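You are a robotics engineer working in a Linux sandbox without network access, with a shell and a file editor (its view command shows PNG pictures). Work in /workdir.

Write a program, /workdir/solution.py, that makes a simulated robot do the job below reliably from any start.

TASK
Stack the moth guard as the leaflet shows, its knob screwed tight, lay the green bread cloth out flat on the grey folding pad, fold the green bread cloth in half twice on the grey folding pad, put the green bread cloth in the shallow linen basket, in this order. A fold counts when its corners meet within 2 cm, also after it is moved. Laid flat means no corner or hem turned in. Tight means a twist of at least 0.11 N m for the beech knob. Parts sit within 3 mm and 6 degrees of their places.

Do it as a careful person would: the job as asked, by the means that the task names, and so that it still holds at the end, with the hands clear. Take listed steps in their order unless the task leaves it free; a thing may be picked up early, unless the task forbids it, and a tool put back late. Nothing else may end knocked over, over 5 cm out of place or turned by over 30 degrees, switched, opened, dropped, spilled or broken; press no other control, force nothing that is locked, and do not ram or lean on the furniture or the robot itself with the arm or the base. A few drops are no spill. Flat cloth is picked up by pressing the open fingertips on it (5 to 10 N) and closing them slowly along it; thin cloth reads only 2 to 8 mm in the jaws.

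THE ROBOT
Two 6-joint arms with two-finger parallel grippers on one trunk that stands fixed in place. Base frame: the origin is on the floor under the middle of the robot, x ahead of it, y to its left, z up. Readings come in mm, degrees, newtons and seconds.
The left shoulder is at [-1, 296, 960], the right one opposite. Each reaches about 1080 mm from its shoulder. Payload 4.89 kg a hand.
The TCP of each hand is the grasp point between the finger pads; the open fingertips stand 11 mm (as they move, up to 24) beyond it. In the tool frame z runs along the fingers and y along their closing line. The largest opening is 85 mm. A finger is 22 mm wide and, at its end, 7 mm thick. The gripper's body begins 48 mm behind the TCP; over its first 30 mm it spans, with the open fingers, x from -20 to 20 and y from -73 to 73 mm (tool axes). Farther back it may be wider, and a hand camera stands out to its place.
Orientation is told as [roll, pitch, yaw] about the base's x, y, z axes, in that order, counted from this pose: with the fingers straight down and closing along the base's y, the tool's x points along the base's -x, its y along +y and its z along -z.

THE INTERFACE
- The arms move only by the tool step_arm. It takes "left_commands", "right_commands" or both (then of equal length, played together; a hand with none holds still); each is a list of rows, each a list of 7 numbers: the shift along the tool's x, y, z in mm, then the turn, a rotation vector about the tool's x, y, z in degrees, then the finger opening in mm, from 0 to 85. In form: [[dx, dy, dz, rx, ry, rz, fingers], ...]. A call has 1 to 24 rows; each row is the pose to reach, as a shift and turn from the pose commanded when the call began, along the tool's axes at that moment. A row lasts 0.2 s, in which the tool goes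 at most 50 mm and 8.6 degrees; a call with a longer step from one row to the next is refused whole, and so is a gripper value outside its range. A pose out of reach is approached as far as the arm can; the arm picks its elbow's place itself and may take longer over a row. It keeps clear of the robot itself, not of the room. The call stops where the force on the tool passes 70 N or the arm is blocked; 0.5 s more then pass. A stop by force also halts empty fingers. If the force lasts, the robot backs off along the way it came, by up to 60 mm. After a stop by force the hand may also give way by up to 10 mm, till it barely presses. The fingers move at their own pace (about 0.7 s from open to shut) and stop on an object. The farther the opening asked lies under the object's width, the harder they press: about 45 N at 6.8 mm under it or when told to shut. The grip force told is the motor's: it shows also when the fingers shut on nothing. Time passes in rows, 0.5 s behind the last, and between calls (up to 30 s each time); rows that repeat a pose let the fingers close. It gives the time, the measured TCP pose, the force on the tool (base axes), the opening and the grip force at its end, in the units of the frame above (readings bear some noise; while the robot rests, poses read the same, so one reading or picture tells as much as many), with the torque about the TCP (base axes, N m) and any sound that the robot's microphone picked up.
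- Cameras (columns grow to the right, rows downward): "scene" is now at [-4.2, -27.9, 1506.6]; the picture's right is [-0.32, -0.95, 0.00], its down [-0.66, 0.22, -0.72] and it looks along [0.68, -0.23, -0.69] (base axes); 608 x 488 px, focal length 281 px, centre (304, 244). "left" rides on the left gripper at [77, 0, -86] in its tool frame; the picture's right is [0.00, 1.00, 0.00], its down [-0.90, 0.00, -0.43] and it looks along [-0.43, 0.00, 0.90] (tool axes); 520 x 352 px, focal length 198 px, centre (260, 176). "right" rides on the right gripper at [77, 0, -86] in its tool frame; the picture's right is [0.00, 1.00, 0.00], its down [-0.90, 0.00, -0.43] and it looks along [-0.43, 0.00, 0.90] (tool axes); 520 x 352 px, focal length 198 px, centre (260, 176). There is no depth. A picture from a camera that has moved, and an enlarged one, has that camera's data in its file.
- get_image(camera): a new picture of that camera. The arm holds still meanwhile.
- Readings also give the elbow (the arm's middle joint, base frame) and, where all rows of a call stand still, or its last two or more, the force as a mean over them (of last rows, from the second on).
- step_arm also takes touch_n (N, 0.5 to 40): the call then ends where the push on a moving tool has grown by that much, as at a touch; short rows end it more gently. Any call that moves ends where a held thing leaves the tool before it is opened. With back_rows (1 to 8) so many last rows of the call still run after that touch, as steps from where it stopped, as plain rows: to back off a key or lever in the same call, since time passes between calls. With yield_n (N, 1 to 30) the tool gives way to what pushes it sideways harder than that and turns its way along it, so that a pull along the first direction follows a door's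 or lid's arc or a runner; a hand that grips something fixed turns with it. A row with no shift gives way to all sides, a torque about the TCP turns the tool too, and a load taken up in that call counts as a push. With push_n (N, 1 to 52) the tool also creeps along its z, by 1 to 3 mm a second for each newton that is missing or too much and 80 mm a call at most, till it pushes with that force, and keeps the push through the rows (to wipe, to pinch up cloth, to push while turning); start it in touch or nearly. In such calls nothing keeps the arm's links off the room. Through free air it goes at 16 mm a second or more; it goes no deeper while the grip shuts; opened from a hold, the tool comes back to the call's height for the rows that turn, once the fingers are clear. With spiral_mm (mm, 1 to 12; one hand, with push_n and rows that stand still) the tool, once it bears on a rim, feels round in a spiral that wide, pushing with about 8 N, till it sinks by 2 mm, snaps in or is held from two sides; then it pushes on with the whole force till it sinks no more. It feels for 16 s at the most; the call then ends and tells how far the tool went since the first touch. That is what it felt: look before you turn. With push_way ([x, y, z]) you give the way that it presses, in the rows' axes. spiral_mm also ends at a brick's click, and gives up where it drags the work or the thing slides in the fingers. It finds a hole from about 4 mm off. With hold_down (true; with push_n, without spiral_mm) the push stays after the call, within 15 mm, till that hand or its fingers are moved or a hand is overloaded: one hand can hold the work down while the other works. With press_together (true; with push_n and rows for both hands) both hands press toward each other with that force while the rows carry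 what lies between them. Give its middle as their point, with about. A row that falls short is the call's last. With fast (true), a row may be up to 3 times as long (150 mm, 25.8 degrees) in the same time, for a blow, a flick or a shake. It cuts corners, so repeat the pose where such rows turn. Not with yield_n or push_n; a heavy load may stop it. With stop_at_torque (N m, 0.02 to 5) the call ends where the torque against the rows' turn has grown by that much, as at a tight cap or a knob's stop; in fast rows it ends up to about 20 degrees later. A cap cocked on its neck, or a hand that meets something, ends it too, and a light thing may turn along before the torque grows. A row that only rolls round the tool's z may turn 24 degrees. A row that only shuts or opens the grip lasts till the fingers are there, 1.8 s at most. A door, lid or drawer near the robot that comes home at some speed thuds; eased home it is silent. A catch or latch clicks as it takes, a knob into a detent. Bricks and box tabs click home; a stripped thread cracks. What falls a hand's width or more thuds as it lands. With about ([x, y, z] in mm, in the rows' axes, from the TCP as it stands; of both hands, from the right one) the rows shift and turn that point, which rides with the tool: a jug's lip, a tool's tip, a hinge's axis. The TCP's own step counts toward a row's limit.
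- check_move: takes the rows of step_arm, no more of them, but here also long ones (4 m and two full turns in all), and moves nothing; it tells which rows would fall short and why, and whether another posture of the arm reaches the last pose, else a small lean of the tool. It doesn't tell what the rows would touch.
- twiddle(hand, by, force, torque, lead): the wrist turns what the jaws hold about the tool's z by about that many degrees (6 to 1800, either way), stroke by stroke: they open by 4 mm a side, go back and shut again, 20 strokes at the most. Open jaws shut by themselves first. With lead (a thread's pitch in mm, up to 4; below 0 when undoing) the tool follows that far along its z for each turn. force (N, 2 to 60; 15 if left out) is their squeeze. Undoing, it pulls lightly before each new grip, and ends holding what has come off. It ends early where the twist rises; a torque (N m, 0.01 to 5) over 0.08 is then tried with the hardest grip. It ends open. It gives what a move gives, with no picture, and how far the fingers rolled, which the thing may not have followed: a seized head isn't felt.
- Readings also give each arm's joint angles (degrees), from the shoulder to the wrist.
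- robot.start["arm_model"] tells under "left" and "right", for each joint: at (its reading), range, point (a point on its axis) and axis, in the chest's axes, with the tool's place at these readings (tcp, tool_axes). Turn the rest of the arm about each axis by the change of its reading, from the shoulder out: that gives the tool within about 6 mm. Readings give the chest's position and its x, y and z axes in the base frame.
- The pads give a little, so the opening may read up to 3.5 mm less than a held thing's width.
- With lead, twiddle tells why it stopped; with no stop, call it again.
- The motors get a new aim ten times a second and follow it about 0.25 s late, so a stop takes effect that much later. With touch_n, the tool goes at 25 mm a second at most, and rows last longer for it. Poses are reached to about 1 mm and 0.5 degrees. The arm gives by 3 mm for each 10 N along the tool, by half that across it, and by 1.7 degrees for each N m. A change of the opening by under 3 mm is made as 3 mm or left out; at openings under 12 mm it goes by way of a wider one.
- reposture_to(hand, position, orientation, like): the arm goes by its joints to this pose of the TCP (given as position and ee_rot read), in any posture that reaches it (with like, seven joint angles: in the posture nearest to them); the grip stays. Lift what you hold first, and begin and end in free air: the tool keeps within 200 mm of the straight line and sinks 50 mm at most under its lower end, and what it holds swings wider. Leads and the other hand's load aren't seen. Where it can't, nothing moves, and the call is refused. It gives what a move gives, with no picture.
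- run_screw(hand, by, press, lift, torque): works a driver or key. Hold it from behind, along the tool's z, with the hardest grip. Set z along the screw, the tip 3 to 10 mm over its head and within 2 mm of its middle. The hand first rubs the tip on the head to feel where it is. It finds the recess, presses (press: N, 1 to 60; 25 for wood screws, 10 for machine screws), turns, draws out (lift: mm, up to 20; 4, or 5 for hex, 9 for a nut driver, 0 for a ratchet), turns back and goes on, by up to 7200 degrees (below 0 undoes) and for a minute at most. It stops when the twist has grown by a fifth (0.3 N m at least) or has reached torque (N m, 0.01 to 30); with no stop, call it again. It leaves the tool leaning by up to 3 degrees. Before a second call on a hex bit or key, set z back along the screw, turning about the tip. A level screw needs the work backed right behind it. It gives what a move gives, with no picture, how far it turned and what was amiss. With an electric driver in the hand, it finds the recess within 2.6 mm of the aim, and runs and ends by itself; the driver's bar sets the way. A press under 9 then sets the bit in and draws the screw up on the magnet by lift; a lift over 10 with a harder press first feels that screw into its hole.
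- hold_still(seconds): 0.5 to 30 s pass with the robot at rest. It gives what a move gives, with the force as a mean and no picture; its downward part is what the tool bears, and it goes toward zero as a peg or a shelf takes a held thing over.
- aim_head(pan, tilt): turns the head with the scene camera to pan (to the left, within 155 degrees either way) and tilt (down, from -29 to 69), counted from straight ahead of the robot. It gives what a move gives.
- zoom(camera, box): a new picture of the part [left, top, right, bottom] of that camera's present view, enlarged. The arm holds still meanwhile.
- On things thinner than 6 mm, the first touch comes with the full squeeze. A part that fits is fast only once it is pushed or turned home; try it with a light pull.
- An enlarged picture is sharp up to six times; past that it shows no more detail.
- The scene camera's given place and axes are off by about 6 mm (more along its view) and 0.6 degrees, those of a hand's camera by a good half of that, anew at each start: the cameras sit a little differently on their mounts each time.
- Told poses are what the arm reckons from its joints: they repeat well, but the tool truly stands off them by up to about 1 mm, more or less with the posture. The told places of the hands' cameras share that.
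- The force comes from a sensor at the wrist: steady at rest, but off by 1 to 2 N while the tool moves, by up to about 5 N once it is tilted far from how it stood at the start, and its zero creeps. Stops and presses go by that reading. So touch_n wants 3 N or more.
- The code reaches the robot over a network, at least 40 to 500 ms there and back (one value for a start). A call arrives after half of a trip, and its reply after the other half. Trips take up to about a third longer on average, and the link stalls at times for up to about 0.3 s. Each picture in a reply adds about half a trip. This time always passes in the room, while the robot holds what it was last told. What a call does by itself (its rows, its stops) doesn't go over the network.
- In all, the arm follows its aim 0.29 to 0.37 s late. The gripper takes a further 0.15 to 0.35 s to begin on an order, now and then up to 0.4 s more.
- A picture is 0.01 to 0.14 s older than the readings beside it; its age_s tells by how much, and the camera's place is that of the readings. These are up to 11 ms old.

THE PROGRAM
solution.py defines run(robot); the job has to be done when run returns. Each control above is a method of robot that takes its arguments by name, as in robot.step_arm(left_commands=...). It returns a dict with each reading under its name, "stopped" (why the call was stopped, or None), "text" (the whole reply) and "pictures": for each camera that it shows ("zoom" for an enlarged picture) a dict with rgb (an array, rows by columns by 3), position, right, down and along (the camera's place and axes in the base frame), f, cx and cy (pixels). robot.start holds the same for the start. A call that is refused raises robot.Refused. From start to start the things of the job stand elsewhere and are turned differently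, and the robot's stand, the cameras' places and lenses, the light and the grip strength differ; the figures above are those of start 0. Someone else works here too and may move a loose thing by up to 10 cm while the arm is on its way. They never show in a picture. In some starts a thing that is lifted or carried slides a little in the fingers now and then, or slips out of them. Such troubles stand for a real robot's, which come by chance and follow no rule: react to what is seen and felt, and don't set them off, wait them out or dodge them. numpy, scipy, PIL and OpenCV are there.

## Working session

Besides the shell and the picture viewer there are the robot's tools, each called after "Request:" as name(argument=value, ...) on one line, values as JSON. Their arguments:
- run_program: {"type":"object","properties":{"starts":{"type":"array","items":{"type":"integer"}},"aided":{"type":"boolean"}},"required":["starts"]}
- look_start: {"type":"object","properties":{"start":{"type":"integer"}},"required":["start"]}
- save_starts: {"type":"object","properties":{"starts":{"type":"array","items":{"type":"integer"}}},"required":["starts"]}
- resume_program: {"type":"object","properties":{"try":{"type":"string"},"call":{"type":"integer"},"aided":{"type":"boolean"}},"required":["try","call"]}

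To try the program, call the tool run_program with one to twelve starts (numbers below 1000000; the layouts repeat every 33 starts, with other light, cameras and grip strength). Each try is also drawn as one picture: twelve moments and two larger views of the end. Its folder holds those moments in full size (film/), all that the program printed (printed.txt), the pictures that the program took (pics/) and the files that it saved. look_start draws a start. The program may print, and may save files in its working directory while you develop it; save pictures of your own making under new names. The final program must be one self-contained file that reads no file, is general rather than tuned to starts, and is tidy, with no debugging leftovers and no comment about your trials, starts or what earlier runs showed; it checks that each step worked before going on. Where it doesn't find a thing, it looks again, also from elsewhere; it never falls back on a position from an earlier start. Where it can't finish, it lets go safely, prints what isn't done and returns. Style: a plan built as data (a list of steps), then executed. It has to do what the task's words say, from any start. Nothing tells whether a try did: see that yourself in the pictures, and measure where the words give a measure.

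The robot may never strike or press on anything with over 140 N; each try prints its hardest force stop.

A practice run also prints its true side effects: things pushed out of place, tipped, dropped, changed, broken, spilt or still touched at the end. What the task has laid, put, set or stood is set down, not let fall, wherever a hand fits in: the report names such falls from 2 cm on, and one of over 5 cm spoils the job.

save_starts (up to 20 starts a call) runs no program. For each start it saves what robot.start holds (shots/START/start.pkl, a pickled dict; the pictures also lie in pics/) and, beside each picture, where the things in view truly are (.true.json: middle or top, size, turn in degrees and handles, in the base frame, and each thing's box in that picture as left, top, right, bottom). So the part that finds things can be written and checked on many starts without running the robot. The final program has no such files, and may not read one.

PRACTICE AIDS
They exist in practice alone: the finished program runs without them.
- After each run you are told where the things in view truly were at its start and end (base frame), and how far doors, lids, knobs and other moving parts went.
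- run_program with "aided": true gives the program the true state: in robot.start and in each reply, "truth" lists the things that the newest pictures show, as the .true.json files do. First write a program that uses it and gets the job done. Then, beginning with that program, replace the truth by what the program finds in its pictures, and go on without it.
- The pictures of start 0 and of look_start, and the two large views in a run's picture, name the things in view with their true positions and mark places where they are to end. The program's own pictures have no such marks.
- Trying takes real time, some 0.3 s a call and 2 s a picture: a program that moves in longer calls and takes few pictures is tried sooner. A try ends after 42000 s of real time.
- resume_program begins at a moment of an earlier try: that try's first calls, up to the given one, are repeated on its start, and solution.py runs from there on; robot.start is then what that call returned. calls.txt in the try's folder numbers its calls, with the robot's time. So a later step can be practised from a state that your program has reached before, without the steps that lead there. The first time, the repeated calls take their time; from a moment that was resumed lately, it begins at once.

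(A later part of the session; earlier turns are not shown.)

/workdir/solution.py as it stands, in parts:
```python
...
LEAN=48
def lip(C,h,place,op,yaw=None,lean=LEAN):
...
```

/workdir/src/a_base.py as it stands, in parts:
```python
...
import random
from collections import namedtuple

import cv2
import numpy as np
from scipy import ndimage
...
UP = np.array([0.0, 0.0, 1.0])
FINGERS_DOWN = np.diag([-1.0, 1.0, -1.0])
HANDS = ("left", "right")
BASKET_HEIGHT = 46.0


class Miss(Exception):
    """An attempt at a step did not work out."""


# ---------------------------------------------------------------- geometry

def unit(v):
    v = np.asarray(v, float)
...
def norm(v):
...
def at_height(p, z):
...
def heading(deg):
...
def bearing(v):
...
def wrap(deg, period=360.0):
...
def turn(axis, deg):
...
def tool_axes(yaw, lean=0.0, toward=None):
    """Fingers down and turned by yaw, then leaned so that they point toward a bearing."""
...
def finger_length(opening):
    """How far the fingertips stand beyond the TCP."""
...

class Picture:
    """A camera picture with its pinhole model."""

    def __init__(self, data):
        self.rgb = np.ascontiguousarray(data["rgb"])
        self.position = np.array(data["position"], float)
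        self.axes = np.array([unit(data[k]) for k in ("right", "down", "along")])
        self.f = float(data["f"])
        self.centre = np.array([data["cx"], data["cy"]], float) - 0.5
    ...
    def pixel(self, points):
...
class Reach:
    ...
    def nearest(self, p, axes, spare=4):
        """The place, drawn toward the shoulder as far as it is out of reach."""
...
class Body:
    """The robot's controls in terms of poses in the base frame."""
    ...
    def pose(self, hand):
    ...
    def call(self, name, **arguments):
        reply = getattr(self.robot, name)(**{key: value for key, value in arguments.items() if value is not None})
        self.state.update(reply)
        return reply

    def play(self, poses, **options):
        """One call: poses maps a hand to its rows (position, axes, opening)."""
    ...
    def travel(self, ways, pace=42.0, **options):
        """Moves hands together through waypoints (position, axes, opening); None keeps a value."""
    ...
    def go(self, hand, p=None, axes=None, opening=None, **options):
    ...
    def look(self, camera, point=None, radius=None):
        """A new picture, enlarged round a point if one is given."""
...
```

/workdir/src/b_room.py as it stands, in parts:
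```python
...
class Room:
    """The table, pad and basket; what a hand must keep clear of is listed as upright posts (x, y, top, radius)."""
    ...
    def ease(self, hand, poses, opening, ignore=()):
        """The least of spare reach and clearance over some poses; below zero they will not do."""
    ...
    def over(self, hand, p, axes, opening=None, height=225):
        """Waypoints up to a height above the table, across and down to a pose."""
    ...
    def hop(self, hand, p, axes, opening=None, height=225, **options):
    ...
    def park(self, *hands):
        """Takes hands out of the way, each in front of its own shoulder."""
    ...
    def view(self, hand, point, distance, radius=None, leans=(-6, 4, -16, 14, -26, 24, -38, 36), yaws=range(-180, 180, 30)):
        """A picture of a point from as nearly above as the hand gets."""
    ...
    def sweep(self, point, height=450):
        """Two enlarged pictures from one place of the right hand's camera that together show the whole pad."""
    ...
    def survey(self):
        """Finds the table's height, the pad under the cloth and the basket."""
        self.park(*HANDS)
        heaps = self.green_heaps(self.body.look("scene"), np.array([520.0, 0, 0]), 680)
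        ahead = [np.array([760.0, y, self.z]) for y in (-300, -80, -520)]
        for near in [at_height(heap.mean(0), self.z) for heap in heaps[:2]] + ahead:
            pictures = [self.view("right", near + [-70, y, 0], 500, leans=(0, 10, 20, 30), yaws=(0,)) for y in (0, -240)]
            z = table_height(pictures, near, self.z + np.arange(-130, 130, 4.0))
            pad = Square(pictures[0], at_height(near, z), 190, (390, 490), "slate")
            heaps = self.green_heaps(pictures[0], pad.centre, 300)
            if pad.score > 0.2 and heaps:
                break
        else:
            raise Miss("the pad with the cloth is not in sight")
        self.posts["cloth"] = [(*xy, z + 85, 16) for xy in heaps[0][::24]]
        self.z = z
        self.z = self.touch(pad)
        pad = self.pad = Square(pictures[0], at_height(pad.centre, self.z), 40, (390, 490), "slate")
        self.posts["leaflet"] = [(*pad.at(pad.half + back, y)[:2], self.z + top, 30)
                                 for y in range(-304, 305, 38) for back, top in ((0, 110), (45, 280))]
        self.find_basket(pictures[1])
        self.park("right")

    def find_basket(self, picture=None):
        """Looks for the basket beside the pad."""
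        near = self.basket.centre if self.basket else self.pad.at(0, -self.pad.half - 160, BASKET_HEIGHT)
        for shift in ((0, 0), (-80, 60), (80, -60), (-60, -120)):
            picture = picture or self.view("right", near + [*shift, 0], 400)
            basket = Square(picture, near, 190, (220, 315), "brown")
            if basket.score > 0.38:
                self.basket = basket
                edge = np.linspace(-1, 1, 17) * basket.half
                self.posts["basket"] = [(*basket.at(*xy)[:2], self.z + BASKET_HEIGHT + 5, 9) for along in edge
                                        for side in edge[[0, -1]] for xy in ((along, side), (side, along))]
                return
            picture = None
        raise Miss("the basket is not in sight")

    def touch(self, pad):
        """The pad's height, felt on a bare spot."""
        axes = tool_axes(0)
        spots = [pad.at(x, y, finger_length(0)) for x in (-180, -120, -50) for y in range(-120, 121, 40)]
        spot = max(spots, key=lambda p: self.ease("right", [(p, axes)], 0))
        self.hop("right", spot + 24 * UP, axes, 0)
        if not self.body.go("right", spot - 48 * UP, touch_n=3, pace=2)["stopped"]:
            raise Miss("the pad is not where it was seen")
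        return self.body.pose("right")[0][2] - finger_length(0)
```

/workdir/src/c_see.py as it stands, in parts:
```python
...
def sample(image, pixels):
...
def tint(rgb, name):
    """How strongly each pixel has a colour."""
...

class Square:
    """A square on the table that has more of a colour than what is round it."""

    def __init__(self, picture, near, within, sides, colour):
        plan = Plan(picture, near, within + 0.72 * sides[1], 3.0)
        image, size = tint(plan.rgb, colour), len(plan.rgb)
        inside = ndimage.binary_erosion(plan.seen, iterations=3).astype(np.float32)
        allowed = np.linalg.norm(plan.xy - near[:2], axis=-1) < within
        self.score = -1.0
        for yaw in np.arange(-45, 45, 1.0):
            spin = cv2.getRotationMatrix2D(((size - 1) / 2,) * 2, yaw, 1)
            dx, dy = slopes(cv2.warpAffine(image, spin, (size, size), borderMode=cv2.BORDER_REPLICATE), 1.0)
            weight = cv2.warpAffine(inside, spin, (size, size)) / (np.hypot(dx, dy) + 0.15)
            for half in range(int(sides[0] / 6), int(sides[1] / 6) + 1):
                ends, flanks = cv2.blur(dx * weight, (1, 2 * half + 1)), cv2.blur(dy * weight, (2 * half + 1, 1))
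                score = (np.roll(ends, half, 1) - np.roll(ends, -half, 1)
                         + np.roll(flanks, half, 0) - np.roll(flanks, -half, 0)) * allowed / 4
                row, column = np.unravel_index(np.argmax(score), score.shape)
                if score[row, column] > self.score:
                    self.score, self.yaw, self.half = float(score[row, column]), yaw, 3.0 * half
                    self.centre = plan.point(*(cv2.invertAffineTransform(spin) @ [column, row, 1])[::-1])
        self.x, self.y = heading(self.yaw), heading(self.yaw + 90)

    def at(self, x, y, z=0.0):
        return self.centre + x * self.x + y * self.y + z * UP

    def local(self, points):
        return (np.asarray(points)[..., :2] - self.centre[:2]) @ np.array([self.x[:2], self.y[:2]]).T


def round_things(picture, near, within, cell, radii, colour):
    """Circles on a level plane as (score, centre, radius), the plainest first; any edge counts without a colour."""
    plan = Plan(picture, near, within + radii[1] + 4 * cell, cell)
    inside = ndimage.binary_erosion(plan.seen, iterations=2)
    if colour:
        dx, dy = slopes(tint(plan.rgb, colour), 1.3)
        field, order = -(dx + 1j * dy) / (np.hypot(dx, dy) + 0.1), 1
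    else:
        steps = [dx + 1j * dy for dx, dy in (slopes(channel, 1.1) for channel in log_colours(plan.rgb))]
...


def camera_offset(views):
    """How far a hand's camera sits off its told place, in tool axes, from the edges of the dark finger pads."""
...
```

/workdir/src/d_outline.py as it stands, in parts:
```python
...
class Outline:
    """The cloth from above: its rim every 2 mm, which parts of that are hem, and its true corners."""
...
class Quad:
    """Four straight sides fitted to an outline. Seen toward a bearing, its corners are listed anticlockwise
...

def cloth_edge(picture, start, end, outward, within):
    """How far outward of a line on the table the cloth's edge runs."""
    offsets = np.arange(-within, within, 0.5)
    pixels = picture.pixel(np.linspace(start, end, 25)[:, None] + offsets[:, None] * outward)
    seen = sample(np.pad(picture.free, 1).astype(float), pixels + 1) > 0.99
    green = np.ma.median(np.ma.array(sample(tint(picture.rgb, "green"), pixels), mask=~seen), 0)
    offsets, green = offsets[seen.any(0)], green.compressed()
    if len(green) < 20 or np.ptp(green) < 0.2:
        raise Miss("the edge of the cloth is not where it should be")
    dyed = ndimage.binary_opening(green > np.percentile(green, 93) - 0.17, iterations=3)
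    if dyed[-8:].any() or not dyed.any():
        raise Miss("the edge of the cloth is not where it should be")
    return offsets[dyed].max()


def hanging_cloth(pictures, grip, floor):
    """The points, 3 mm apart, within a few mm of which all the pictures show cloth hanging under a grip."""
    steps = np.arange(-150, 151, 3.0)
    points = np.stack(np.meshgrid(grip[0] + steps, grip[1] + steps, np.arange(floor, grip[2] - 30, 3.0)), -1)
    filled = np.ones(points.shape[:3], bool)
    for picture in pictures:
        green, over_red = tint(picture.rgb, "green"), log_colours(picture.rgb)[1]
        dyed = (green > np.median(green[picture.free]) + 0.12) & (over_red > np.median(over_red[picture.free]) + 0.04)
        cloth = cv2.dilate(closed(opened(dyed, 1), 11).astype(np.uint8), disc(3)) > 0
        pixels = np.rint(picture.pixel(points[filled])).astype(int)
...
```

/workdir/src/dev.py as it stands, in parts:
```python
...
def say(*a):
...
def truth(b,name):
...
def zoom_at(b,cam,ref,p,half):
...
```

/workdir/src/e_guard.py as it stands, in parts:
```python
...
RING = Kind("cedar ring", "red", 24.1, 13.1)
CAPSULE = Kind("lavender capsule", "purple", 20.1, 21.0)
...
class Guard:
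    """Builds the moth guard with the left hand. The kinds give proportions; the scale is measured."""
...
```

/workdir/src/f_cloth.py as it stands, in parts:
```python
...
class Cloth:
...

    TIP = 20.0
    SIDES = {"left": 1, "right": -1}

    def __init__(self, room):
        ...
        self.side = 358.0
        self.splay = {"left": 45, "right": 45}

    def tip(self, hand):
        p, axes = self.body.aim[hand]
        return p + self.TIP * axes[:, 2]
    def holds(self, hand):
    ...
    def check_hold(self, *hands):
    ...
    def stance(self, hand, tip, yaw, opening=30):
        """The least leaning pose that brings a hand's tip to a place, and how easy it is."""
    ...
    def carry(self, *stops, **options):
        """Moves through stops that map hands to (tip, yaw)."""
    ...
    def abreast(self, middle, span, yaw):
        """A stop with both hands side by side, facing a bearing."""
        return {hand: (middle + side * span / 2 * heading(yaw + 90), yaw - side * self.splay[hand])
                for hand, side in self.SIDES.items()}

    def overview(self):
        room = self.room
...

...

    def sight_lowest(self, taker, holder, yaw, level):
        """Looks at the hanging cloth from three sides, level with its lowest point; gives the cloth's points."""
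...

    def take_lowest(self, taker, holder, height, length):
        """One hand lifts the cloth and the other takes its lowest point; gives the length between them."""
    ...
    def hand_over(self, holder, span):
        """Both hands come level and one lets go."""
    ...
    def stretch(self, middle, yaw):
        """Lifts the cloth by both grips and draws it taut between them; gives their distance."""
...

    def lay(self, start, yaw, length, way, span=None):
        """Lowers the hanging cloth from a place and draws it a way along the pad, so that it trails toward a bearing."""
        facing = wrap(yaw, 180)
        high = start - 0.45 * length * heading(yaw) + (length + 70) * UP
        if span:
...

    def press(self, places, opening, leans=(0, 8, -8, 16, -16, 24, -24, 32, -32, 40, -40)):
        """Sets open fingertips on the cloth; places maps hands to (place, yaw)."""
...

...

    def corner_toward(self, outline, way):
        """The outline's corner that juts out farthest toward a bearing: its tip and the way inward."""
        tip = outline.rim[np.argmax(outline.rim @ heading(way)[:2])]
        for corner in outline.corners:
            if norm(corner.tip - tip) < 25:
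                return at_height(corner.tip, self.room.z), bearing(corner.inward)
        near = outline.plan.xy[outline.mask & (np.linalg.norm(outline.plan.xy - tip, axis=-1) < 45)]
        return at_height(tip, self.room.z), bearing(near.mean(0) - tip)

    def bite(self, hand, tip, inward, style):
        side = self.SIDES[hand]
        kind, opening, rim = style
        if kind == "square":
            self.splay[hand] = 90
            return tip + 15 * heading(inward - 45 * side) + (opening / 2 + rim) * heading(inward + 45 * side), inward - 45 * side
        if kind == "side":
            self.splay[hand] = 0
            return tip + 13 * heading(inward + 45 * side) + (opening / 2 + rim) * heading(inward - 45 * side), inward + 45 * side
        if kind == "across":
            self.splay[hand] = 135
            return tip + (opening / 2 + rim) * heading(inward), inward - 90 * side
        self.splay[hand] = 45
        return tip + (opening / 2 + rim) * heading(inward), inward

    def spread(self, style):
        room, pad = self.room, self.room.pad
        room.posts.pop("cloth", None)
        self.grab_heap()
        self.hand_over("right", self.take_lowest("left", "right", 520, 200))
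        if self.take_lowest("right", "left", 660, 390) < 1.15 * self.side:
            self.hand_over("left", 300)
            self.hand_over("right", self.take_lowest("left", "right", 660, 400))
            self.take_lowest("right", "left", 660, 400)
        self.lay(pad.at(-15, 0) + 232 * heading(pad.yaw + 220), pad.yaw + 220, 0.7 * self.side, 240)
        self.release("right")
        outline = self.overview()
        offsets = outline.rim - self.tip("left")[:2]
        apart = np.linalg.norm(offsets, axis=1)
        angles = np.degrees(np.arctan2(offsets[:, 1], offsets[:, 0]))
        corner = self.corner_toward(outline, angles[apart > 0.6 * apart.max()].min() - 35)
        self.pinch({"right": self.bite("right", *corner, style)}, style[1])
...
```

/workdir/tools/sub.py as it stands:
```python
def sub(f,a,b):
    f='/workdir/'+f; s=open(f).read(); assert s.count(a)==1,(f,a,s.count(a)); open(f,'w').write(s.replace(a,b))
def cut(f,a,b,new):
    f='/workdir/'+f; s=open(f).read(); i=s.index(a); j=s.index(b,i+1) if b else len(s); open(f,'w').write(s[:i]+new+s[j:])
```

```bash
cd /workdir && cp src/f_cloth.py exp/old_f_cloth.py && python3 - <<'P'
import sys; sys.path.insert(0,'tools')
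from sub import *
sub('src/a_base.py','''    """An attempt at a step did not work out."""
''','''    """An attempt at a step did not work out."""


class Undone(Miss):
    """The result of the step before no longer holds."""
''')
sub('src/a_base.py','''class Picture:''','''class Frame:
    """A level frame, turned by a yaw."""

    def __init__(self, centre, yaw):
        self.centre, self.yaw = centre, yaw
        self.x, self.y = heading(yaw), heading(yaw + 90)

    def at(self, x, y, z=0.0):
        return self.centre + x * self.x + y * self.y + z * UP

    def local(self, points):
        return (np.asarray(points)[..., :2] - self.centre[:2]) @ np.array([self.x[:2], self.y[:2]]).T


class Picture:''')
sub('src/a_base.py','HANDS = ("left", "right")\n','HANDS = ("left", "right")\nSIDES = {"left": 1, "right": -1}\n')
sub('src/a_base.py','''        reply = getattr(self.robot, name)(**{key: value for key, value in arguments.items() if value is not None})
''','''        try:
            reply = getattr(self.robot, name)(**{key: value for key, value in arguments.items() if value is not None})
        except self.robot.Refused as refusal:
            raise Miss(f"{name} was refused: {refusal}") from None
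''')
sub('src/c_see.py','class Square:','class Square(Frame):')
cut('src/c_see.py','        self.x, self.y = heading(self.yaw)','\n\ndef round_things','        super().__init__(self.centre, self.yaw)\n')
cut('src/b_room.py','    def find_basket','    def touch','''    def see_basket(self, picture):
        """Notes where the basket is, if a picture shows it."""
        basket = Square(picture, self.basket.centre, 190, (220, 315), "brown")
        if basket.score < 0.38:
            return False
        self.basket = basket
        edge = np.linspace(-1, 1, 17) * basket.half
        self.posts["basket"] = [(*basket.at(*xy)[:2], self.z + BASKET_HEIGHT + 5, 9) for along in edge
                                for side in edge[[0, -1]] for xy in ((along, side), (side, along))]
        return True

    def find_basket(self):
        for shift in ((0, 0), (-80, 60), (80, -60), (-60, -120)):
            if self.see_basket(self.view("right", self.basket.at(*shift), 400)):
                return
        raise Miss("the basket is not in sight")

''')
cut('src/b_room.py','        self.posts["leaflet"]','        self.park("right")','''        self.posts["leaflet"] = [(*pad.at(pad.half + back, y)[:2], self.z + top, 30) for y in range(-304, 305, 38)
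                                 for back, top in ((-50, 60), (-25, 130), (0, 200), (30, 280))]
        self.basket = Frame(pad.at(0, -pad.half - 160, BASKET_HEIGHT), pad.yaw)
        if not self.see_basket(pictures[1]):
            self.find_basket()
''')
cut('src/d_outline.py','def cloth_edge','def hanging_cloth','''def cloth_edge(picture, start, end, outward, within):
    """How far outward of a line on the table the cloth's edge runs."""
    offsets = np.arange(-within, within, 0.5)
    pixels = picture.pixel(np.linspace(start, end, 25)[:, None] + offsets[:, None] * outward)
    seen = sample(np.pad(picture.free, 1).astype(float), pixels + 1) > 0.99
    green = np.where(seen, sample(tint(picture.rgb, "green"), pixels), np.nan)[:, seen.any(0)]
    if green.shape[1] > 20:
        green = np.nanpercentile(green, 65, axis=0)
        dyed = ndimage.binary_opening(green > np.percentile(green, 93) - 0.17, iterations=3)
        if dyed.any() and not dyed[-8:].any():
            return offsets[seen.any(0)][dyed].max()
    raise Miss("the edge of the cloth is not where it should be")


def near_corner(picture, guess, yaw, side):
    """Where the cloth's near corner on a side lies, seen toward a bearing."""
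    ahead, outward = heading(yaw), side * heading(yaw + 90)
    for first, last, within in ((10, 60, 42), (5, 30, 16)):
        guess = guess - ahead * cloth_edge(picture, guess - first * outward, guess - last * outward, -ahead, within)
        guess = guess + outward * cloth_edge(picture, guess + 6 * ahead, guess + 30 * ahead, outward, within)
    return guess


''')
f='src/f_cloth.py'
s=open('src/f_cloth.py').read().replace('self.SIDES','SIDES').replace('    SIDES = {"left": 1, "right": -1}\n','')
open('src/f_cloth.py','w').write(s)
sub(f,'''        self.splay = {"left": 45, "right": 45}
''','''        self.splay = {"left": 45, "right": 45}
        self.edge = None
        self.lays = 0
''')
sub(f,'    TIP = 20.0\n','    TIP = 20.0\n    LEAN = 48\n')
cut(f,'    def overview','    def sight_lowest','''    def lip(self, hand, place, opening=0, yaw=None, lean=LEAN):
        """The row that puts the lower fingertip at a place, with one finger above the other and the camera outward."""
        yaw = self.edge.yaw if yaw is None else yaw
        axes = tool_axes(yaw - 90 * SIDES[hand], lean, yaw)
        return place + axes @ [0, SIDES[hand] * opening / 2, -finger_length(opening)], axes, opening

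    def feel_edge(self):
        """Finds the table's near edge with both hands."""
        room, body, pad, points = self.room, self.body, self.room.pad, []
        for hand, side in SIDES.items():
            def row(x, z):
                return self.lip(hand, pad.at(x, 140 * side, z), 60, pad.yaw, 42)
            for x in -pad.half - np.array([38, 70, 100]):
                room.hop(hand, *row(x, 12))
                if not body.go(hand, *row(x, -10), touch_n=4, pace=4)["stopped"]:
                    break
            if not body.go(hand, *row(x + 48, -10), touch_n=3, pace=2)["stopped"]:
                raise Miss("the table's edge is not beside the pad")
            points.append(at_height(pad.at(0, 140 * side) + body.pose(hand)[0] - row(0, 0)[0], room.z))
            body.go(hand, body.aim[hand][0] - 15 * pad.x)
        self.edge = Frame(np.mean(points, 0), bearing(points[0] - points[1]) - 90)
        room.park(*HANDS)
        if abs(self.edge.yaw - pad.yaw) > 2.5:
            raise Miss("the table's edge does not run along the pad")

    def overview(self):
        """The cloth's outline; it is looked for on the pad first and then to both sides."""
        room = self.room
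        for y in (0, -330, 200):
            outline = Outline(room.sweep(room.pad.at(0, y)), room.pad.at(0, y, 2))
            if outline.area > 8000:
                return outline
        raise Miss("the cloth is not in sight")

    def press(self, places, opening, shift=0.0):
        """Sets open fingertips on the cloth; places maps hands to (place, yaw)."""
        room, body, poses = self.room, self.body, {}
        for hand, (place, yaw) in places.items():
            options = [tool_axes(yaw, lean) for lean in sorted(range(-40, 41, 8), key=abs)]
            options = [(at_height(place, room.z) - axes @ [11 * np.sign(axes[2, 0].round(3)) * -1, 0, finger_length(opening)],
                        axes) for axes in options]
            poses[hand] = max(options, key=lambda o: min(4, room.ease(hand, [o, (o[0] + shift, o[1])], opening)))
        body.travel({h: room.over(h, p + 24 * UP, axes, opening) for h, (p, axes) in poses.items()})
        for hand, (p, axes) in poses.items():
            if not body.go(hand, p - 16 * UP, touch_n=4, pace=4)["stopped"]:
                raise Miss("the fingers have missed the table")

    def glide(self, hands, pivot, goal, angle=0.0):
        """Slides and turns the cloth under the fingertips, so that a point of it comes to a goal; then lifts them."""
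        body, shift = self.body, at_height(goal - pivot, 0)
        stages = np.linspace(0, 1, 2 + int(abs(angle) / 7.5))[1:]
        ways = {h: [(pivot + min(1, 1.6 * t) * shift + turn(UP, t * angle) @ (body.aim[h][0] - pivot),
                     turn(UP, t * angle) @ body.aim[h][1], None) for t in stages] for h in hands}
        body.travel(ways, pace=14, push_n=4, push_way=(-UP @ body.aim[hands[-1]][1]).tolist())
        body.travel({h: [(body.aim[h][0] + 40 * UP, None, None)] for h in hands})

    def release(self, *hands):
        body = self.body
        body.travel({h: [(None, None, 56), (body.aim[h][0] + 70 * UP - 30 * body.aim[h][1][:, 2], None, None)]
                     for h in hands}, pace=20)

    def let_go(self):
        """Puts the cloth down on the pad if a hand may hold it, and takes both hands away."""
        room, body = self.room, self.body
        shut = [h for h in HANDS if body.opening[h] == 0]
        for hand in HANDS:
            if hand not in shut:
                if room.pad.local(self.tip(hand))[0] < 25 - room.pad.half and self.tip(hand)[2] < room.z + 50:
                    body.go(hand, body.aim[hand][0] - 35 * room.pad.x + 8 * UP)
                room.park(hand)
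        if shut:
            if max(self.tip(h)[2] for h in shut) > room.z + 25 or min(room.pad.local(self.tip(h))[0] for h in shut) < -200:
                span = np.clip(norm(self.tip(shut[0]) - self.tip(shut[-1])), 0, 220)
                self.carry({h: (at_height(self.tip(h), room.z + 330), room.pad.yaw - SIDES[h] * self.splay[h]) for h in shut})
                stops = [self.abreast(room.pad.at(x, 0, z), span, room.pad.yaw) for x, z in ((-90, 520), (-50, 300), (-70, 40))]
                self.carry(*({h: stop[h] for h in shut} for stop in stops), pace=30)
            self.release(*shut)
            room.park(*HANDS)


class Spreader(Cloth):
    """Lays the cloth out flat: it finds corners by letting it hang, and lays it down from two of them."""

    def grab_heap(self, outline):
        """The right hand takes the cloth wherever it is thickest."""
        room, body = self.room, self.body
        depth = ndimage.distance_transform_edt(outline.mask & (self.edge.local(outline.plan.xy)[..., 0] > 0))
        inner = outline.plan.xy[depth > 0.8 * depth.max()]
        grips = [self.stance("right", at_height(random.choice(inner), room.z + 5), random.uniform(-30, 60), 60)
                 for _ in range(8)]
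        p, axes = max(grips, key=lambda grip: min(grip[1], 6) - grip[0][1][2, 2])[0]
        room.hop("right", p + 90 * UP, axes, 56)
        body.travel({"right": [(p + z * UP, None, None) for z in range(44, -16, -4)]}, touch_n=3)
        body.go("right", opening=0, push_n=5)
        self.check_hold("right")
        body.go("right", body.reach["right"].nearest(p + 200 * UP, axes))

''')
cut(f,'    def press(self, places, opening, leans',None,'''    def corner_toward(self, outline, way):
        """The outline's corner that juts out farthest toward a bearing: its tip and the way inward."""
        tip = outline.rim[np.argmax(outline.rim @ heading(way)[:2])]
        for corner in outline.corners:
            if norm(corner.tip - tip) < 25:
                return at_height(corner.tip, self.room.z), bearing(corner.inward)
        near = outline.plan.xy[outline.mask & (np.linalg.norm(outline.plan.xy - tip, axis=-1) < 45)]
        return at_height(tip, self.room.z), bearing(near.mean(0) - tip)

    def pinch(self, hand, tip, inward):
        """Takes a corner: one finger stands beside its hem, and the other pushes the cloth up against it."""
        body, side = self.body, SIDES[hand]
        for opening, inset, beyond in ((38, 15, 3), (50, 20, 3), (60, 26, -6)):
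            place = tip + inset * heading(inward - 45 * side) + (opening / 2 - beyond) * heading(inward + 45 * side)
            self.press({hand: (place, inward - 45 * side)}, opening)
            p, axes = body.aim[hand]
            body.play({hand: [(p, axes, opening), (p, axes, 0)]}, push_n=8, push_way=(-UP @ axes).tolist())
            body.go(hand, p + 12 * UP, pace=4)
            if self.holds(hand):
                self.splay[hand] = 90
                return
            body.go(hand, opening=30)
        raise Miss("a corner of the cloth eludes the jaws")

    def open_up(self, outline):
        """Gets two neighbouring corners into the hands, by way of a triangle laid down from two opposite ones."""
        pad = self.room.pad
        self.grab_heap(outline)
        self.hand_over("right", self.take_lowest("left", "right", 520, 200))
        if self.take_lowest("right", "left", 660, 390) < self.side:
            self.hand_over("left", 300)
            self.hand_over("right", self.take_lowest("left", "right", 660, 400))
            self.take_lowest("right", "left", 660, 400)
        self.lay(pad.at(-30, 0) + 232 * heading(pad.yaw + 215), pad.yaw + 215, 0.7 * self.side, 240)
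        self.release("right")
        outline = self.overview()
        offsets = outline.rim - self.tip("left")[:2]
        apart = np.linalg.norm(offsets, axis=1)
        angles = np.degrees(np.arctan2(offsets[:, 1], offsets[:, 0]))
        self.pinch("right", *self.corner_toward(outline, angles[apart > 0.6 * apart.max()].min() - 35))
        self.splay["left"] = 0

    def draw_back(self, outline):
        """Draws the part that hangs over the table's edge up onto the pad. The left hand lets go once the right
        one has the cloth under its fingers."""
        edge, places = self.edge, self.edge.local(outline.plan.xy)
        inner = places[ndimage.distance_transform_edt(outline.mask & (places[..., 0] > 0)) > 42]
        if not len(inner):
            raise Miss("too little of the cloth lies on the table")
        middle = (inner[:, 1].min() + inner[:, 1].max()) / 2
        x, y = inner[np.argmax(inner[:, 0] - 0.7 * np.abs(inner[:, 1] - middle))]
        quad = Quad(outline, edge.yaw)
        askew = wrap(bearing(quad.corners[3] - quad.corners[2]) - 90 - edge.yaw)
        square = abs(askew) < 15 and abs(quad.sides[2] / self.side - 1) < 0.07
        shift = max((quad.sides[2] if square else self.side) - 22 - x, 14) * edge.x - (middle + 10) * edge.y
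        self.press({"right": (edge.at(x, y), edge.yaw)}, 70, shift)
        if self.body.opening["left"] == 0:
            self.release("left")
            self.room.park("left")
        self.glide(["right"], edge.at(x, y), edge.at(x, y) + shift, -askew * square)

    def is_flat(self, outline):
        quad = Quad(outline, self.edge.yaw)
        return (quad.sides.min() > 0.88 * self.side and np.ptp(quad.sides) < 21 and quad.skew < 16
                and quad.blunt < 10.5 and quad.ragged < 10 and quad.hemmed > 0.8)

    def flatten(self):
        """Lays the cloth down with its held hem over the table's edge, where that falls open, until it lies flat."""
        pad, edge = self.room.pad, self.edge
        self.room.posts.pop("cloth", None)
        for _ in range(8):
            outline = self.overview()
            if self.body.opening["left"] == 0 or edge.local(outline.rim)[:, 0].min() < 2:
                self.draw_back(outline)
            elif self.is_flat(outline):
                self.lays = 0
                return
            else:
                if outline.area < 0.62 * self.side ** 2 or self.lays > 3:
                    self.lays = 0
                    self.open_up(outline)
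                else:
                    self.lays += 1
                    for hand, side in SIDES.items():
                        self.pinch(hand, *self.corner_toward(outline, edge.yaw + 135 * side))
                self.lay(pad.at(70, -10), edge.yaw, self.side - 20, edge.local(pad.centre)[0] + 148)
                self.release("right")
        raise Miss("the cloth does not come to lie flat")
''')
sub(f,'''    def lay(self, start, yaw, length, way, span=None):''','''    def lay(self, start, yaw, length, way):''')
cut(f,'        high = start - 0.45','        arc = [','''        span = self.stretch(start - 0.45 * length * heading(yaw) + (length + 70) * UP, facing)
''')
open('src/g_fold.py','w').write('''

class Folder(Spreader):
    """Folds the cloth and puts it away. Its near end is slid over the table's edge, so that the jaws get all layers."""

    OVERHANG = 23.0
    GAP = 4.0
    INSET = 15.0

    def __init__(self, room):
        super().__init__(room)
        self.sizes = {}

    def offer(self, quad, y):
        """Slides the cloth's near end out over the table's edge; gives the width of that end."""
        body, edge = self.body, self.edge
        end = Frame(quad.corners[:2].mean(0), quad.yaw)
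        wide = quad.sides[0] > 0.75 * self.side
        across = {h: side * (quad.sides[0] / 2 - 52) for h, side in SIDES.items()} if wide else {"right": 0}
        self.press({h: (end.at(58, a), end.yaw) for h, a in across.items()}, 60 if wide else 85)
        pictures = [body.look(h) for h in across]
        left, right = (near_corner(pictures[-k], quad.corners[k], end.yaw, 1 - 2 * k) for k in (0, 1))
        self.glide(list(across), (left + right) / 2, edge.at(-self.OVERHANG, y), edge.yaw + 90 - bearing(left - right))
        return norm(left - right)

    def clamp(self, across, layers):
        """Brings the lower fingers up under the overhang and shuts the jaws on it; across maps hands to places."""
        room, body, edge, out = self.room, self.body, self.edge, self.OVERHANG + 14

        def rows(hand, way):
            return [self.lip(hand, edge.at(-x, across[hand], z), opening) for x, z, opening in way]
        under = [(out, -24, 70), (self.OVERHANG, -34, 70), (self.GAP, -34, 70)]
        body.travel({h: room.over(h, *rows(h, [(out, 25, 70)])[0], height=110) + rows(h, under) for h in across})
        rise = [(-20, 60), (-8, 45), (0, 32), (2, 24), (3, 16), (3, 8), (3, 0), (3, 0), (3, 0)]
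        body.travel({h: rows(h, [(self.GAP, *stage) for stage in rise]) for h in across})
        self.check_hold(*across)

    def withdraw(self):
        """Opens both hands and draws their lower fingers out from under the hem."""
        ways, back = {}, -self.edge.x
        for hand, side in SIDES.items():
            p, axes = self.body.aim[hand]
            p = p + 13 * side * axes[:, 1]
            ways[hand] = [(p + shift, None, 30) for shift in (0, 0, 0, 40 * back + 6 * UP, 65 * back + 50 * UP)]
        self.body.travel(ways, pace=14)

    def double(self, quad, y, layers, aside=0.0):
        """Hangs the cloth by its near end, draws its lower half onto the pad and lays the upper half back on that."""
        body, edge, length = self.body, self.edge, quad.sides[1::2].mean() - 3
        width = self.offer(quad, y)
        half = width / 2 - self.INSET

        def move(frame, way, wider=0.0, **options):
            body.travel({h: [self.lip(h, frame.at(x, side * (half + wider), z), 0, frame.yaw) for x, z in way]
                         for h, side in SIDES.items()}, **options)
            self.check_hold(*HANDS)
        self.clamp({h: y + side * half for h, side in SIDES.items()}, layers)
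        self.splay = {h: 90 for h in HANDS}
        track = Frame(edge.at(0, y), edge.yaw)
        move(track, [(10, 50)])
        move(track, [(10, 50)], 9, touch_n=3, pace=0.6)
        half = max(half, norm(self.tip("left") - self.tip("right")) / 2 - 1)
        move(track, [(46, length - 40), (36, length + 10), (-39, length + 10), (-39, length - 100)], pace=30)
        hem = 275 - 0.655 * length
        move(track, [(56, length - 105), (190, 0.62 * length), (275, 0.48 * length), (245, 0.38 * length),
                     (hem + 105, 0.3 * length), (hem + 65, 0.2 * length)], pace=22)
        left, right = (near_corner(body.look(h), track.at(hem, side * width / 2, layers), edge.yaw, side)
                       for h, side in SIDES.items())
        end = Frame(at_height(left + right, 2 * self.room.z) / 2 + aside * edge.y, bearing(left - right) - 90)
        move(end, [(self.OVERHANG + 26, 50), (self.OVERHANG, 14)], pace=18)
        self.withdraw()
        self.room.park("left")

    def misfit(self, quad, layers):
        """About how far the corners of the folded cloth are apart, from how much larger it is than it should be."""
        width, depth = self.sizes[layers]
        if layers == 2 and quad.sides[0] < quad.sides[1]:
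            width, depth = depth, width
        excess = np.abs(quad.sides - [width, depth, width, depth])
        halved = np.array([width, depth]) < 0.75 * self.side
        return max(norm(excess.reshape(2, 2).max(0) * (1 + halved)), quad.blunt, quad.ragged)

    def inspect(self, layers, outline=None, failure=Undone):
        quad = Quad(outline or self.overview(), self.edge.yaw)
        if self.misfit(quad, layers) > self.TOLERANCE[layers]:
            raise failure("the corners of the cloth do not meet")
        return quad

    TOLERANCE = {2: 25, 4: 40}

    def fold_once(self):
        outline = self.overview()
        if not self.is_flat(outline):
            raise Undone("the cloth does not lie flat")
        quad = Quad(outline, self.edge.yaw)
        self.sizes[2] = quad.sides[2] + 2, quad.sides[1::2].mean() / 2 - 1
        self.double(quad, -15, 1, aside=-3)
        self.inspect(2)

    def fold_again(self):
        edge, quad = self.edge, self.inspect(2)
        if quad.sides[0] > quad.sides[1]:
            self.press({"right": (quad.middle, quad.yaw)}, 85)
            self.glide(["right"], quad.middle, edge.at(quad.sides[0] / 2 + 18, 40), edge.yaw + 93 - quad.yaw)
            quad = self.inspect(2)
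        self.sizes[4] = quad.sides[::2].mean() + 2, quad.sides[1::2].mean() / 2 - 2
        self.double(quad, 72, 2)
        self.inspect(4)

    def stow(self):
        """Carries the folded cloth by the middle of its open end and lays it on the basket's floor."""
        room, body, edge = self.room, self.body, self.edge
        room.find_basket()
        quad = self.inspect(4)
        if edge.local(quad.middle)[1] < -room.pad.half:
            raise Undone("the cloth has left the pad")
        self.offer(quad, 0)
        self.clamp({"right": 0}, 4)
        way = [self.lip("right", edge.at(x, 0, z), lean=lean) for x, z, lean in ((10, 60, 40), (65, 170, 15), (85, 260, 10))]
        body.travel({"right": way + [self.lip("right", room.basket.at(0, -20, 270), lean=10)]}, pace=24)
        room.see_basket(body.look("right"))
        floor, near = Frame(at_height(room.basket.centre, room.z + 5), room.basket.yaw), 40 - quad.sides[1] / 2
        way = [(90, 230, 25), (60, 165, 25), (-10, 105, 18), (near, 45, 20), (near, 15, 22)]
        body.travel({"right": [self.lip("right", floor.at(x, 0, z), 0, floor.yaw, lean) for x, z, lean in way]}, pace=22)
        self.check_hold("right")
        p, axes = body.aim["right"]
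        body.travel({"right": [(p - t * (70 * axes[:, 2] + 10 * floor.x), None, 26) for t in (0, 0, 0, 1)]}, pace=12)
        picture = room.view("right", floor.centre, 400, 190)
        room.see_basket(picture)
        quad = self.inspect(4, Outline(picture, floor.at(0, 0, 4)))
        if np.abs(room.basket.local(quad.corners)).max() > room.basket.half:
            raise Undone("the cloth lies over the basket's rim")
        room.park(*HANDS)
''')
open('src/h_plan.py','w').write('''

# ---------------------------------------------------------------- the plan

LEAFLET = [RING, CAPSULE, RING, CAPSULE, RING, CAPSULE, RING]
Step = namedtuple("Step", "goal action let_go tries")


def make_plan(room):
    guard, cloth = Guard(room, LEAFLET), Folder(room)
    rest = partial(room.park, *HANDS)
    return [
        Step("measure the hand cameras", room.calibrate, rest, 2),
        Step("find the pad and the basket", room.survey, rest, 3),
        *(Step(f"stack part {number}, a {kind.name}", partial(guard.thread, kind), guard.let_go, 6)
          for number, kind in enumerate(LEAFLET, 1)),
        Step("screw the knob tight", guard.screw_knob, guard.let_go, 6),
        Step("find the table's edge", cloth.feel_edge, cloth.let_go, 3),
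        Step("lay the cloth out flat", cloth.flatten, cloth.let_go, 12),
        Step("fold the cloth in half", cloth.fold_once, cloth.let_go, 10),
        Step("fold the cloth in half again", cloth.fold_again, cloth.let_go, 7),
        Step("put the cloth in the basket", cloth.stow, cloth.let_go, 5),
    ]


def execute(plan):
    """Does the steps in order, going back when an earlier result is lost; gives the steps that are not done."""
    misses, index = [0] * len(plan), 0
    while index < len(plan):
        step = plan[index]
        try:
            step.action()
            index += 1
        except Miss as miss:
            print(f"Could not {step.goal}: {miss}.")
            for _ in range(3):
                with suppress(Miss):
                    step.let_go()
                    break
            misses[index] += 1
            spent = misses[index] >= step.tries
            index -= isinstance(miss, Undone)
            if spent:
                break
    return plan[index:]


def run(robot):
    left = execute(make_plan(Room(Body(robot))))
    print("Not done: " + "; ".join(step.goal for step in left) if left else "The job is done.")
''')
sub('src/a_base.py','from collections import namedtuple\n','from collections import namedtuple\nfrom contextlib import suppress\nfrom functools import partial\n')
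P
cat > exp/log.py <<'P'
# ---- dev logging round the real program
import os as _os, traceback as _tb
_START=int(_os.getcwd().split('start')[-1]) if 'start' in _os.getcwd() else -1
print=lambda *a:say('##',*[str(x)[:140] for x in a])
_G={}
def _wrapm(cls,name,after):
    f=getattr(cls,name)
    def g(self,*a,**k):
        r=f(self,*a,**k)
        try: after(self,r,*a)
        except Miss: raise
        except Exception as e: say('logerr',name,repr(e)[:60]) if 'truth' in _G['room'].body.state else None
        return r
    setattr(cls,name,g)
def _near(b,name,p):
    t=truth(b,name)
    return min(t,key=lambda t:norm((np.array(t.get('centre',t.get('top')))-p)[:2])) if t else None
def _cl(self,r,kind,c):
    t=_near(self.body,kind.name,c); e=None if r[0] is None else (r[0]-t['centre'])[:2]
    if e is None or norm(e)>2.5 or t['tilt']>2 or r[1] is not None: say('look',kind.name[-4:],e,'tilt',t['tilt'],r[1])
def _rod(self,r,*a):
    t=truth(self.body,'moth guard foot')[0]; say('.rod',(self.rod-t['centre'])[:2],'tip',self.tip-t['foot_top_z'][1],'tilt',t['tilt'])
def _scan(self,r,*a): say('.scan',a,self.rod[:2],' '.join(f"{p.kind.name[-4]}{p.score:.2f}" for p in self.loose))
_wrapm(Guard,'close_look',_cl); _wrapm(Guard,'sight_rod',_rod); _wrapm(Guard,'scan',_scan)
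_wrapm(Guard,'grasp',lambda s,r,k,*a:say('.grasp',r[2]-s.room.z,s.body.width('left')-2*k.radius*s.scale))
_wrapm(Guard,'thread',lambda s,r,k:say('.top',len(s.stacked),s.top-s.base,s.scale))
def _knob(s,r):
    b=s.body; zoom_at(b,'scene',b.scene,at_height(s.rod,s.top-70),150); say('GUARD done')
    k,f=truth(b,'beech knob')[0],truth(b,'moth guard foot')[0]; say('knob',k['foot_top_z'][0]-f['foot_top_z'][1],np.array(k['centre'])-f['centre'])
_wrapm(Guard,'screw_knob',_knob)
def _room(s,r,b): _G['room']=s; b.scene=Picture(b.robot.start['pictures']['scene']) if 'scene' in b.robot.start['pictures'] else b.look('scene')
_wrapm(Room,'__init__',_room)
def _sv(s,r): say('.offset',*s.body.camera_offset.values()); say('.grey folding pad',s.pad.centre); say('.PAD',s.pad.yaw); say('.basket',s.basket.centre)
_wrapm(Room,'survey',_sv); _wrapm(Room,'sweep',lambda s,r,*a:say('.SWEEP'))
_wrapm(Room,'see_basket',lambda s,r,*a:say('.see_basket',r,s.basket.centre,s.basket.yaw,s.basket.half,s.basket.score))
_wrapm(Cloth,'feel_edge',lambda s,r:(_G.update(C=s),say('.edge',s.room.pad.local(s.edge.centre),s.edge.yaw-s.room.pad.yaw,s.room.pad.half)))
def T3(C):
    c=np.array(truth(C.body,'green bread cloth')[0]['own_corners']); return np.c_[C.edge.local(c),c[:,2]-C.room.z]
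def snap(s,tag,z=250):
    zoom_at(s.body,'scene',s.body.scene,s.room.pad.at(-40,0,z),330)
    t=truth(s.body,'green bread cloth')
    if not t: return say(tag)
    t=t[0]; c=np.array(t['own_corners'])
    say(tag,*[f"{h[0]}{np.argmin(np.linalg.norm(c-s.tip(h),axis=1))}/{np.linalg.norm(c-s.tip(h),axis=1).min():.0f}" for h in HANDS if s.body.opening[h]==0])
_wrapm(Spreader,'take_lowest',lambda s,r,*a:snap(s,f'took {r:.0f}',350))
_wrapm(Spreader,'stretch',lambda s,r,*a:snap(s,f'str {r:.0f}',250))
def _q(q): return (q.sides.round(),'sk%.0f bl%.0f rg%.0f'%(q.skew,q.blunt,q.ragged))
def _fl(s,r,o):
    q=Quad(o,s.edge.yaw); t=truth(s.body,'green bread cloth')
    say('FLAT' if r else 'open',t[0]['lies_open'] if t else '',*((*_q(q),q.hemmed,int(T3(s)[:,2].max()) if t else '') if o.area>90000 else ()))
_wrapm(Spreader,'is_flat',_fl)
def _mf(s,r,q,n):
    say('FOLD',n,'est %.0f'%r,*_q(q))
    c=T3(s); d=np.linalg.norm(c[:,None]-c,axis=-1)[np.triu_indices(4,1)]
    say('   true',np.sort(d)[:2].round() if n==2 else round(d.max()),(c-c.mean(0)*(n==4))[:,:2].round())
_wrapm(Folder,'misfit',_mf)
_wrapm(Folder,'clamp',lambda s,r,a,n:say('.clamp',n,[s.body.width(h) for h in a]))
_nc=near_corner
def near_corner(p,guess,yaw,side):
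    r=_nc(p,guess,yaw,side); C=_G['C']
    if truth(C.body,'green bread cloth'):
        d=T3(C)[:,:2]-C.edge.local(r); say('.corner',side,(C.edge.local(r)-C.edge.local(guess)).round(),d[(np.linalg.norm(d,axis=1)<40)&(T3(C)[:,2]<30)].round())
    return r
_run=run
def run(robot):
    try: _run(robot)
    except Exception: say('CRASH',_tb.format_exc()[-700:])
P
cat > tools/dev.sh <<'P'
#!/bin/bash
cd /workdir; tools/mk.sh src/a_base.py src/c_see.py src/d_outline.py src/b_room.py src/e_guard.py src/f_cloth.py src/g_fold.py src/h_plan.py src/dev.py exp/log.py "$@"; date
P
cat > tools/final.sh <<'P'
#!/bin/bash
cd /workdir; tools/mk.sh src/a_base.py src/c_see.py src/d_outline.py src/b_room.py src/e_guard.py src/f_cloth.py src/g_fold.py src/h_plan.py; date
P
cat > tools/logs.sh <<'P'
#!/bin/bash
# logs.sh NNN [pattern] : short logs (lines with a leading dot are detail; pattern selects instead)
cd /workdir; r=$1; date
for d in runs/${r}*; do echo "== ${d##*start} $(tail -1 $d/log.txt | cut -d']' -f1)"; if [ -n "$2" ]; then grep -E "$2" $d/log.txt; else grep -v "\] \.\|STOP" $d/log.txt; fi | sed 's/^\[ *[0-9]*|\([0-9]*\)|[0-9]*s\]/\1/; s/Could not //; s/the //g' | cut -c1-150 | paste -sd'|'; done
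P
chmod +x tools/*.sh; sed -i 's/11 \* np.sign(axes\[2, 0\].round(3)) \* -1/-11 * np.sign(axes[2, 0].round(3))/' src/f_cloth.py
tools/dev.sh; python3 -m pyflakes solution.py 2>/dev/null | head; grep -n "    def \|^class " src/f_cloth.py | tr '\n' ' ' | sed 's/  */ /g' | cut -c1-1500
```

```text
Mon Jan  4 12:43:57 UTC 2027
5:class Cloth: 11: def __init__(self, room): 18: def tip(self, hand): 22: def holds(self, hand): 25: def check_hold(self, *hands): 29: def stance(self, hand, tip, yaw, opening=30): 41: def carry(self, *stops, **options): 46: def abreast(self, middle, span, yaw): 51: def lip(self, hand, place, opening=0, yaw=None, lean=LEAN): 57: def feel_edge(self): 61: def row(x, z): 76: def overview(self): 85: def press(self, places, opening, shift=0.0): 98: def glide(self, hands, pivot, goal, angle=0.0): 107: def release(self, *hands): 112: def let_go(self): 131:class Spreader(Cloth): 134: def grab_heap(self, outline): 148: def sight_lowest(self, taker, holder, yaw, level): 170: def take_lowest(self, taker, holder, height, length): 193: def hand_over(self, holder, span): 200: def stretch(self, middle, yaw): 209: def lay(self, start, yaw, length, way): 217: def corner_toward(self, outline, way): 226: def pinch(self, hand, tip, inward): 241: def open_up(self, outline): 259: def draw_back(self, outline): 278: def is_flat(self, outline): 283: def flatten(self): 
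```

```bash
cd /workdir && python3 - <<'P'
import sys; sys.path.insert(0,'tools')
from sub import *
sub('src/g_fold.py','(hem + 65, 0.2 * length)','(hem + 56, 0.19 * length)')
sub('src/g_fold.py','[(self.OVERHANG + 26, 50),','[(self.OVERHANG + 22, 45),')
cut('src/f_cloth.py','        for _ in range(8):\n            outline = self.overview()',None,'''        lays = draws = 0
        while True:
            outline = self.overview()
            overhangs = edge.local(outline.rim)[:, 0].min() < 2
            if self.body.opening["left"] == 0 or overhangs and draws < 2:
                draws += 1
                self.draw_back(outline)
                continue
            if not overhangs and self.is_flat(outline):
                self.relays = 0
                return
            if lays == 3:
                raise Miss("the cloth does not come to lie flat")
            if overhangs or outline.area < 0.62 * self.side ** 2 or self.relays == 4:
                self.relays = 0
                self.open_up(outline)
            else:
                self.relays += 1
                for hand, side in SIDES.items():
                    self.pinch(hand, *self.corner_toward(outline, edge.yaw + 135 * side))
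            self.lay(pad.at(70, -10), edge.yaw, self.side - 20, edge.local(pad.centre)[0] + 148)
            self.release("right")
            lays, draws = lays + 1, 0
''')
sub('src/f_cloth.py','self.lays = 0','self.relays = 0')
P
cat > exp/all.py <<'P'
_LIMIT=5400
_c2=Body.call
def _timed(self,name,**k):
    if _time.time()-_T0>_LIMIT: raise RuntimeError('time')
    return _c2(self,name,**k)
Body.call=_timed
def _run(robot):
    room=Room(Body(robot)); plan=make_plan(room)
    for part in ([s._replace(tries=3) for s in plan[:10]],plan[10:]):
        try: say('LEFT',[s.goal[:12] for s in execute(part)][:1])
        except RuntimeError: say('TIME'); return
        except Exception: say('CRASH',_tb.format_exc()[-500:].replace('\n',' ')[-330:]); plan[3].let_go()
P
tools/dev.sh exp/all.py
```

```text
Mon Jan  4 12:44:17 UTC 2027
```

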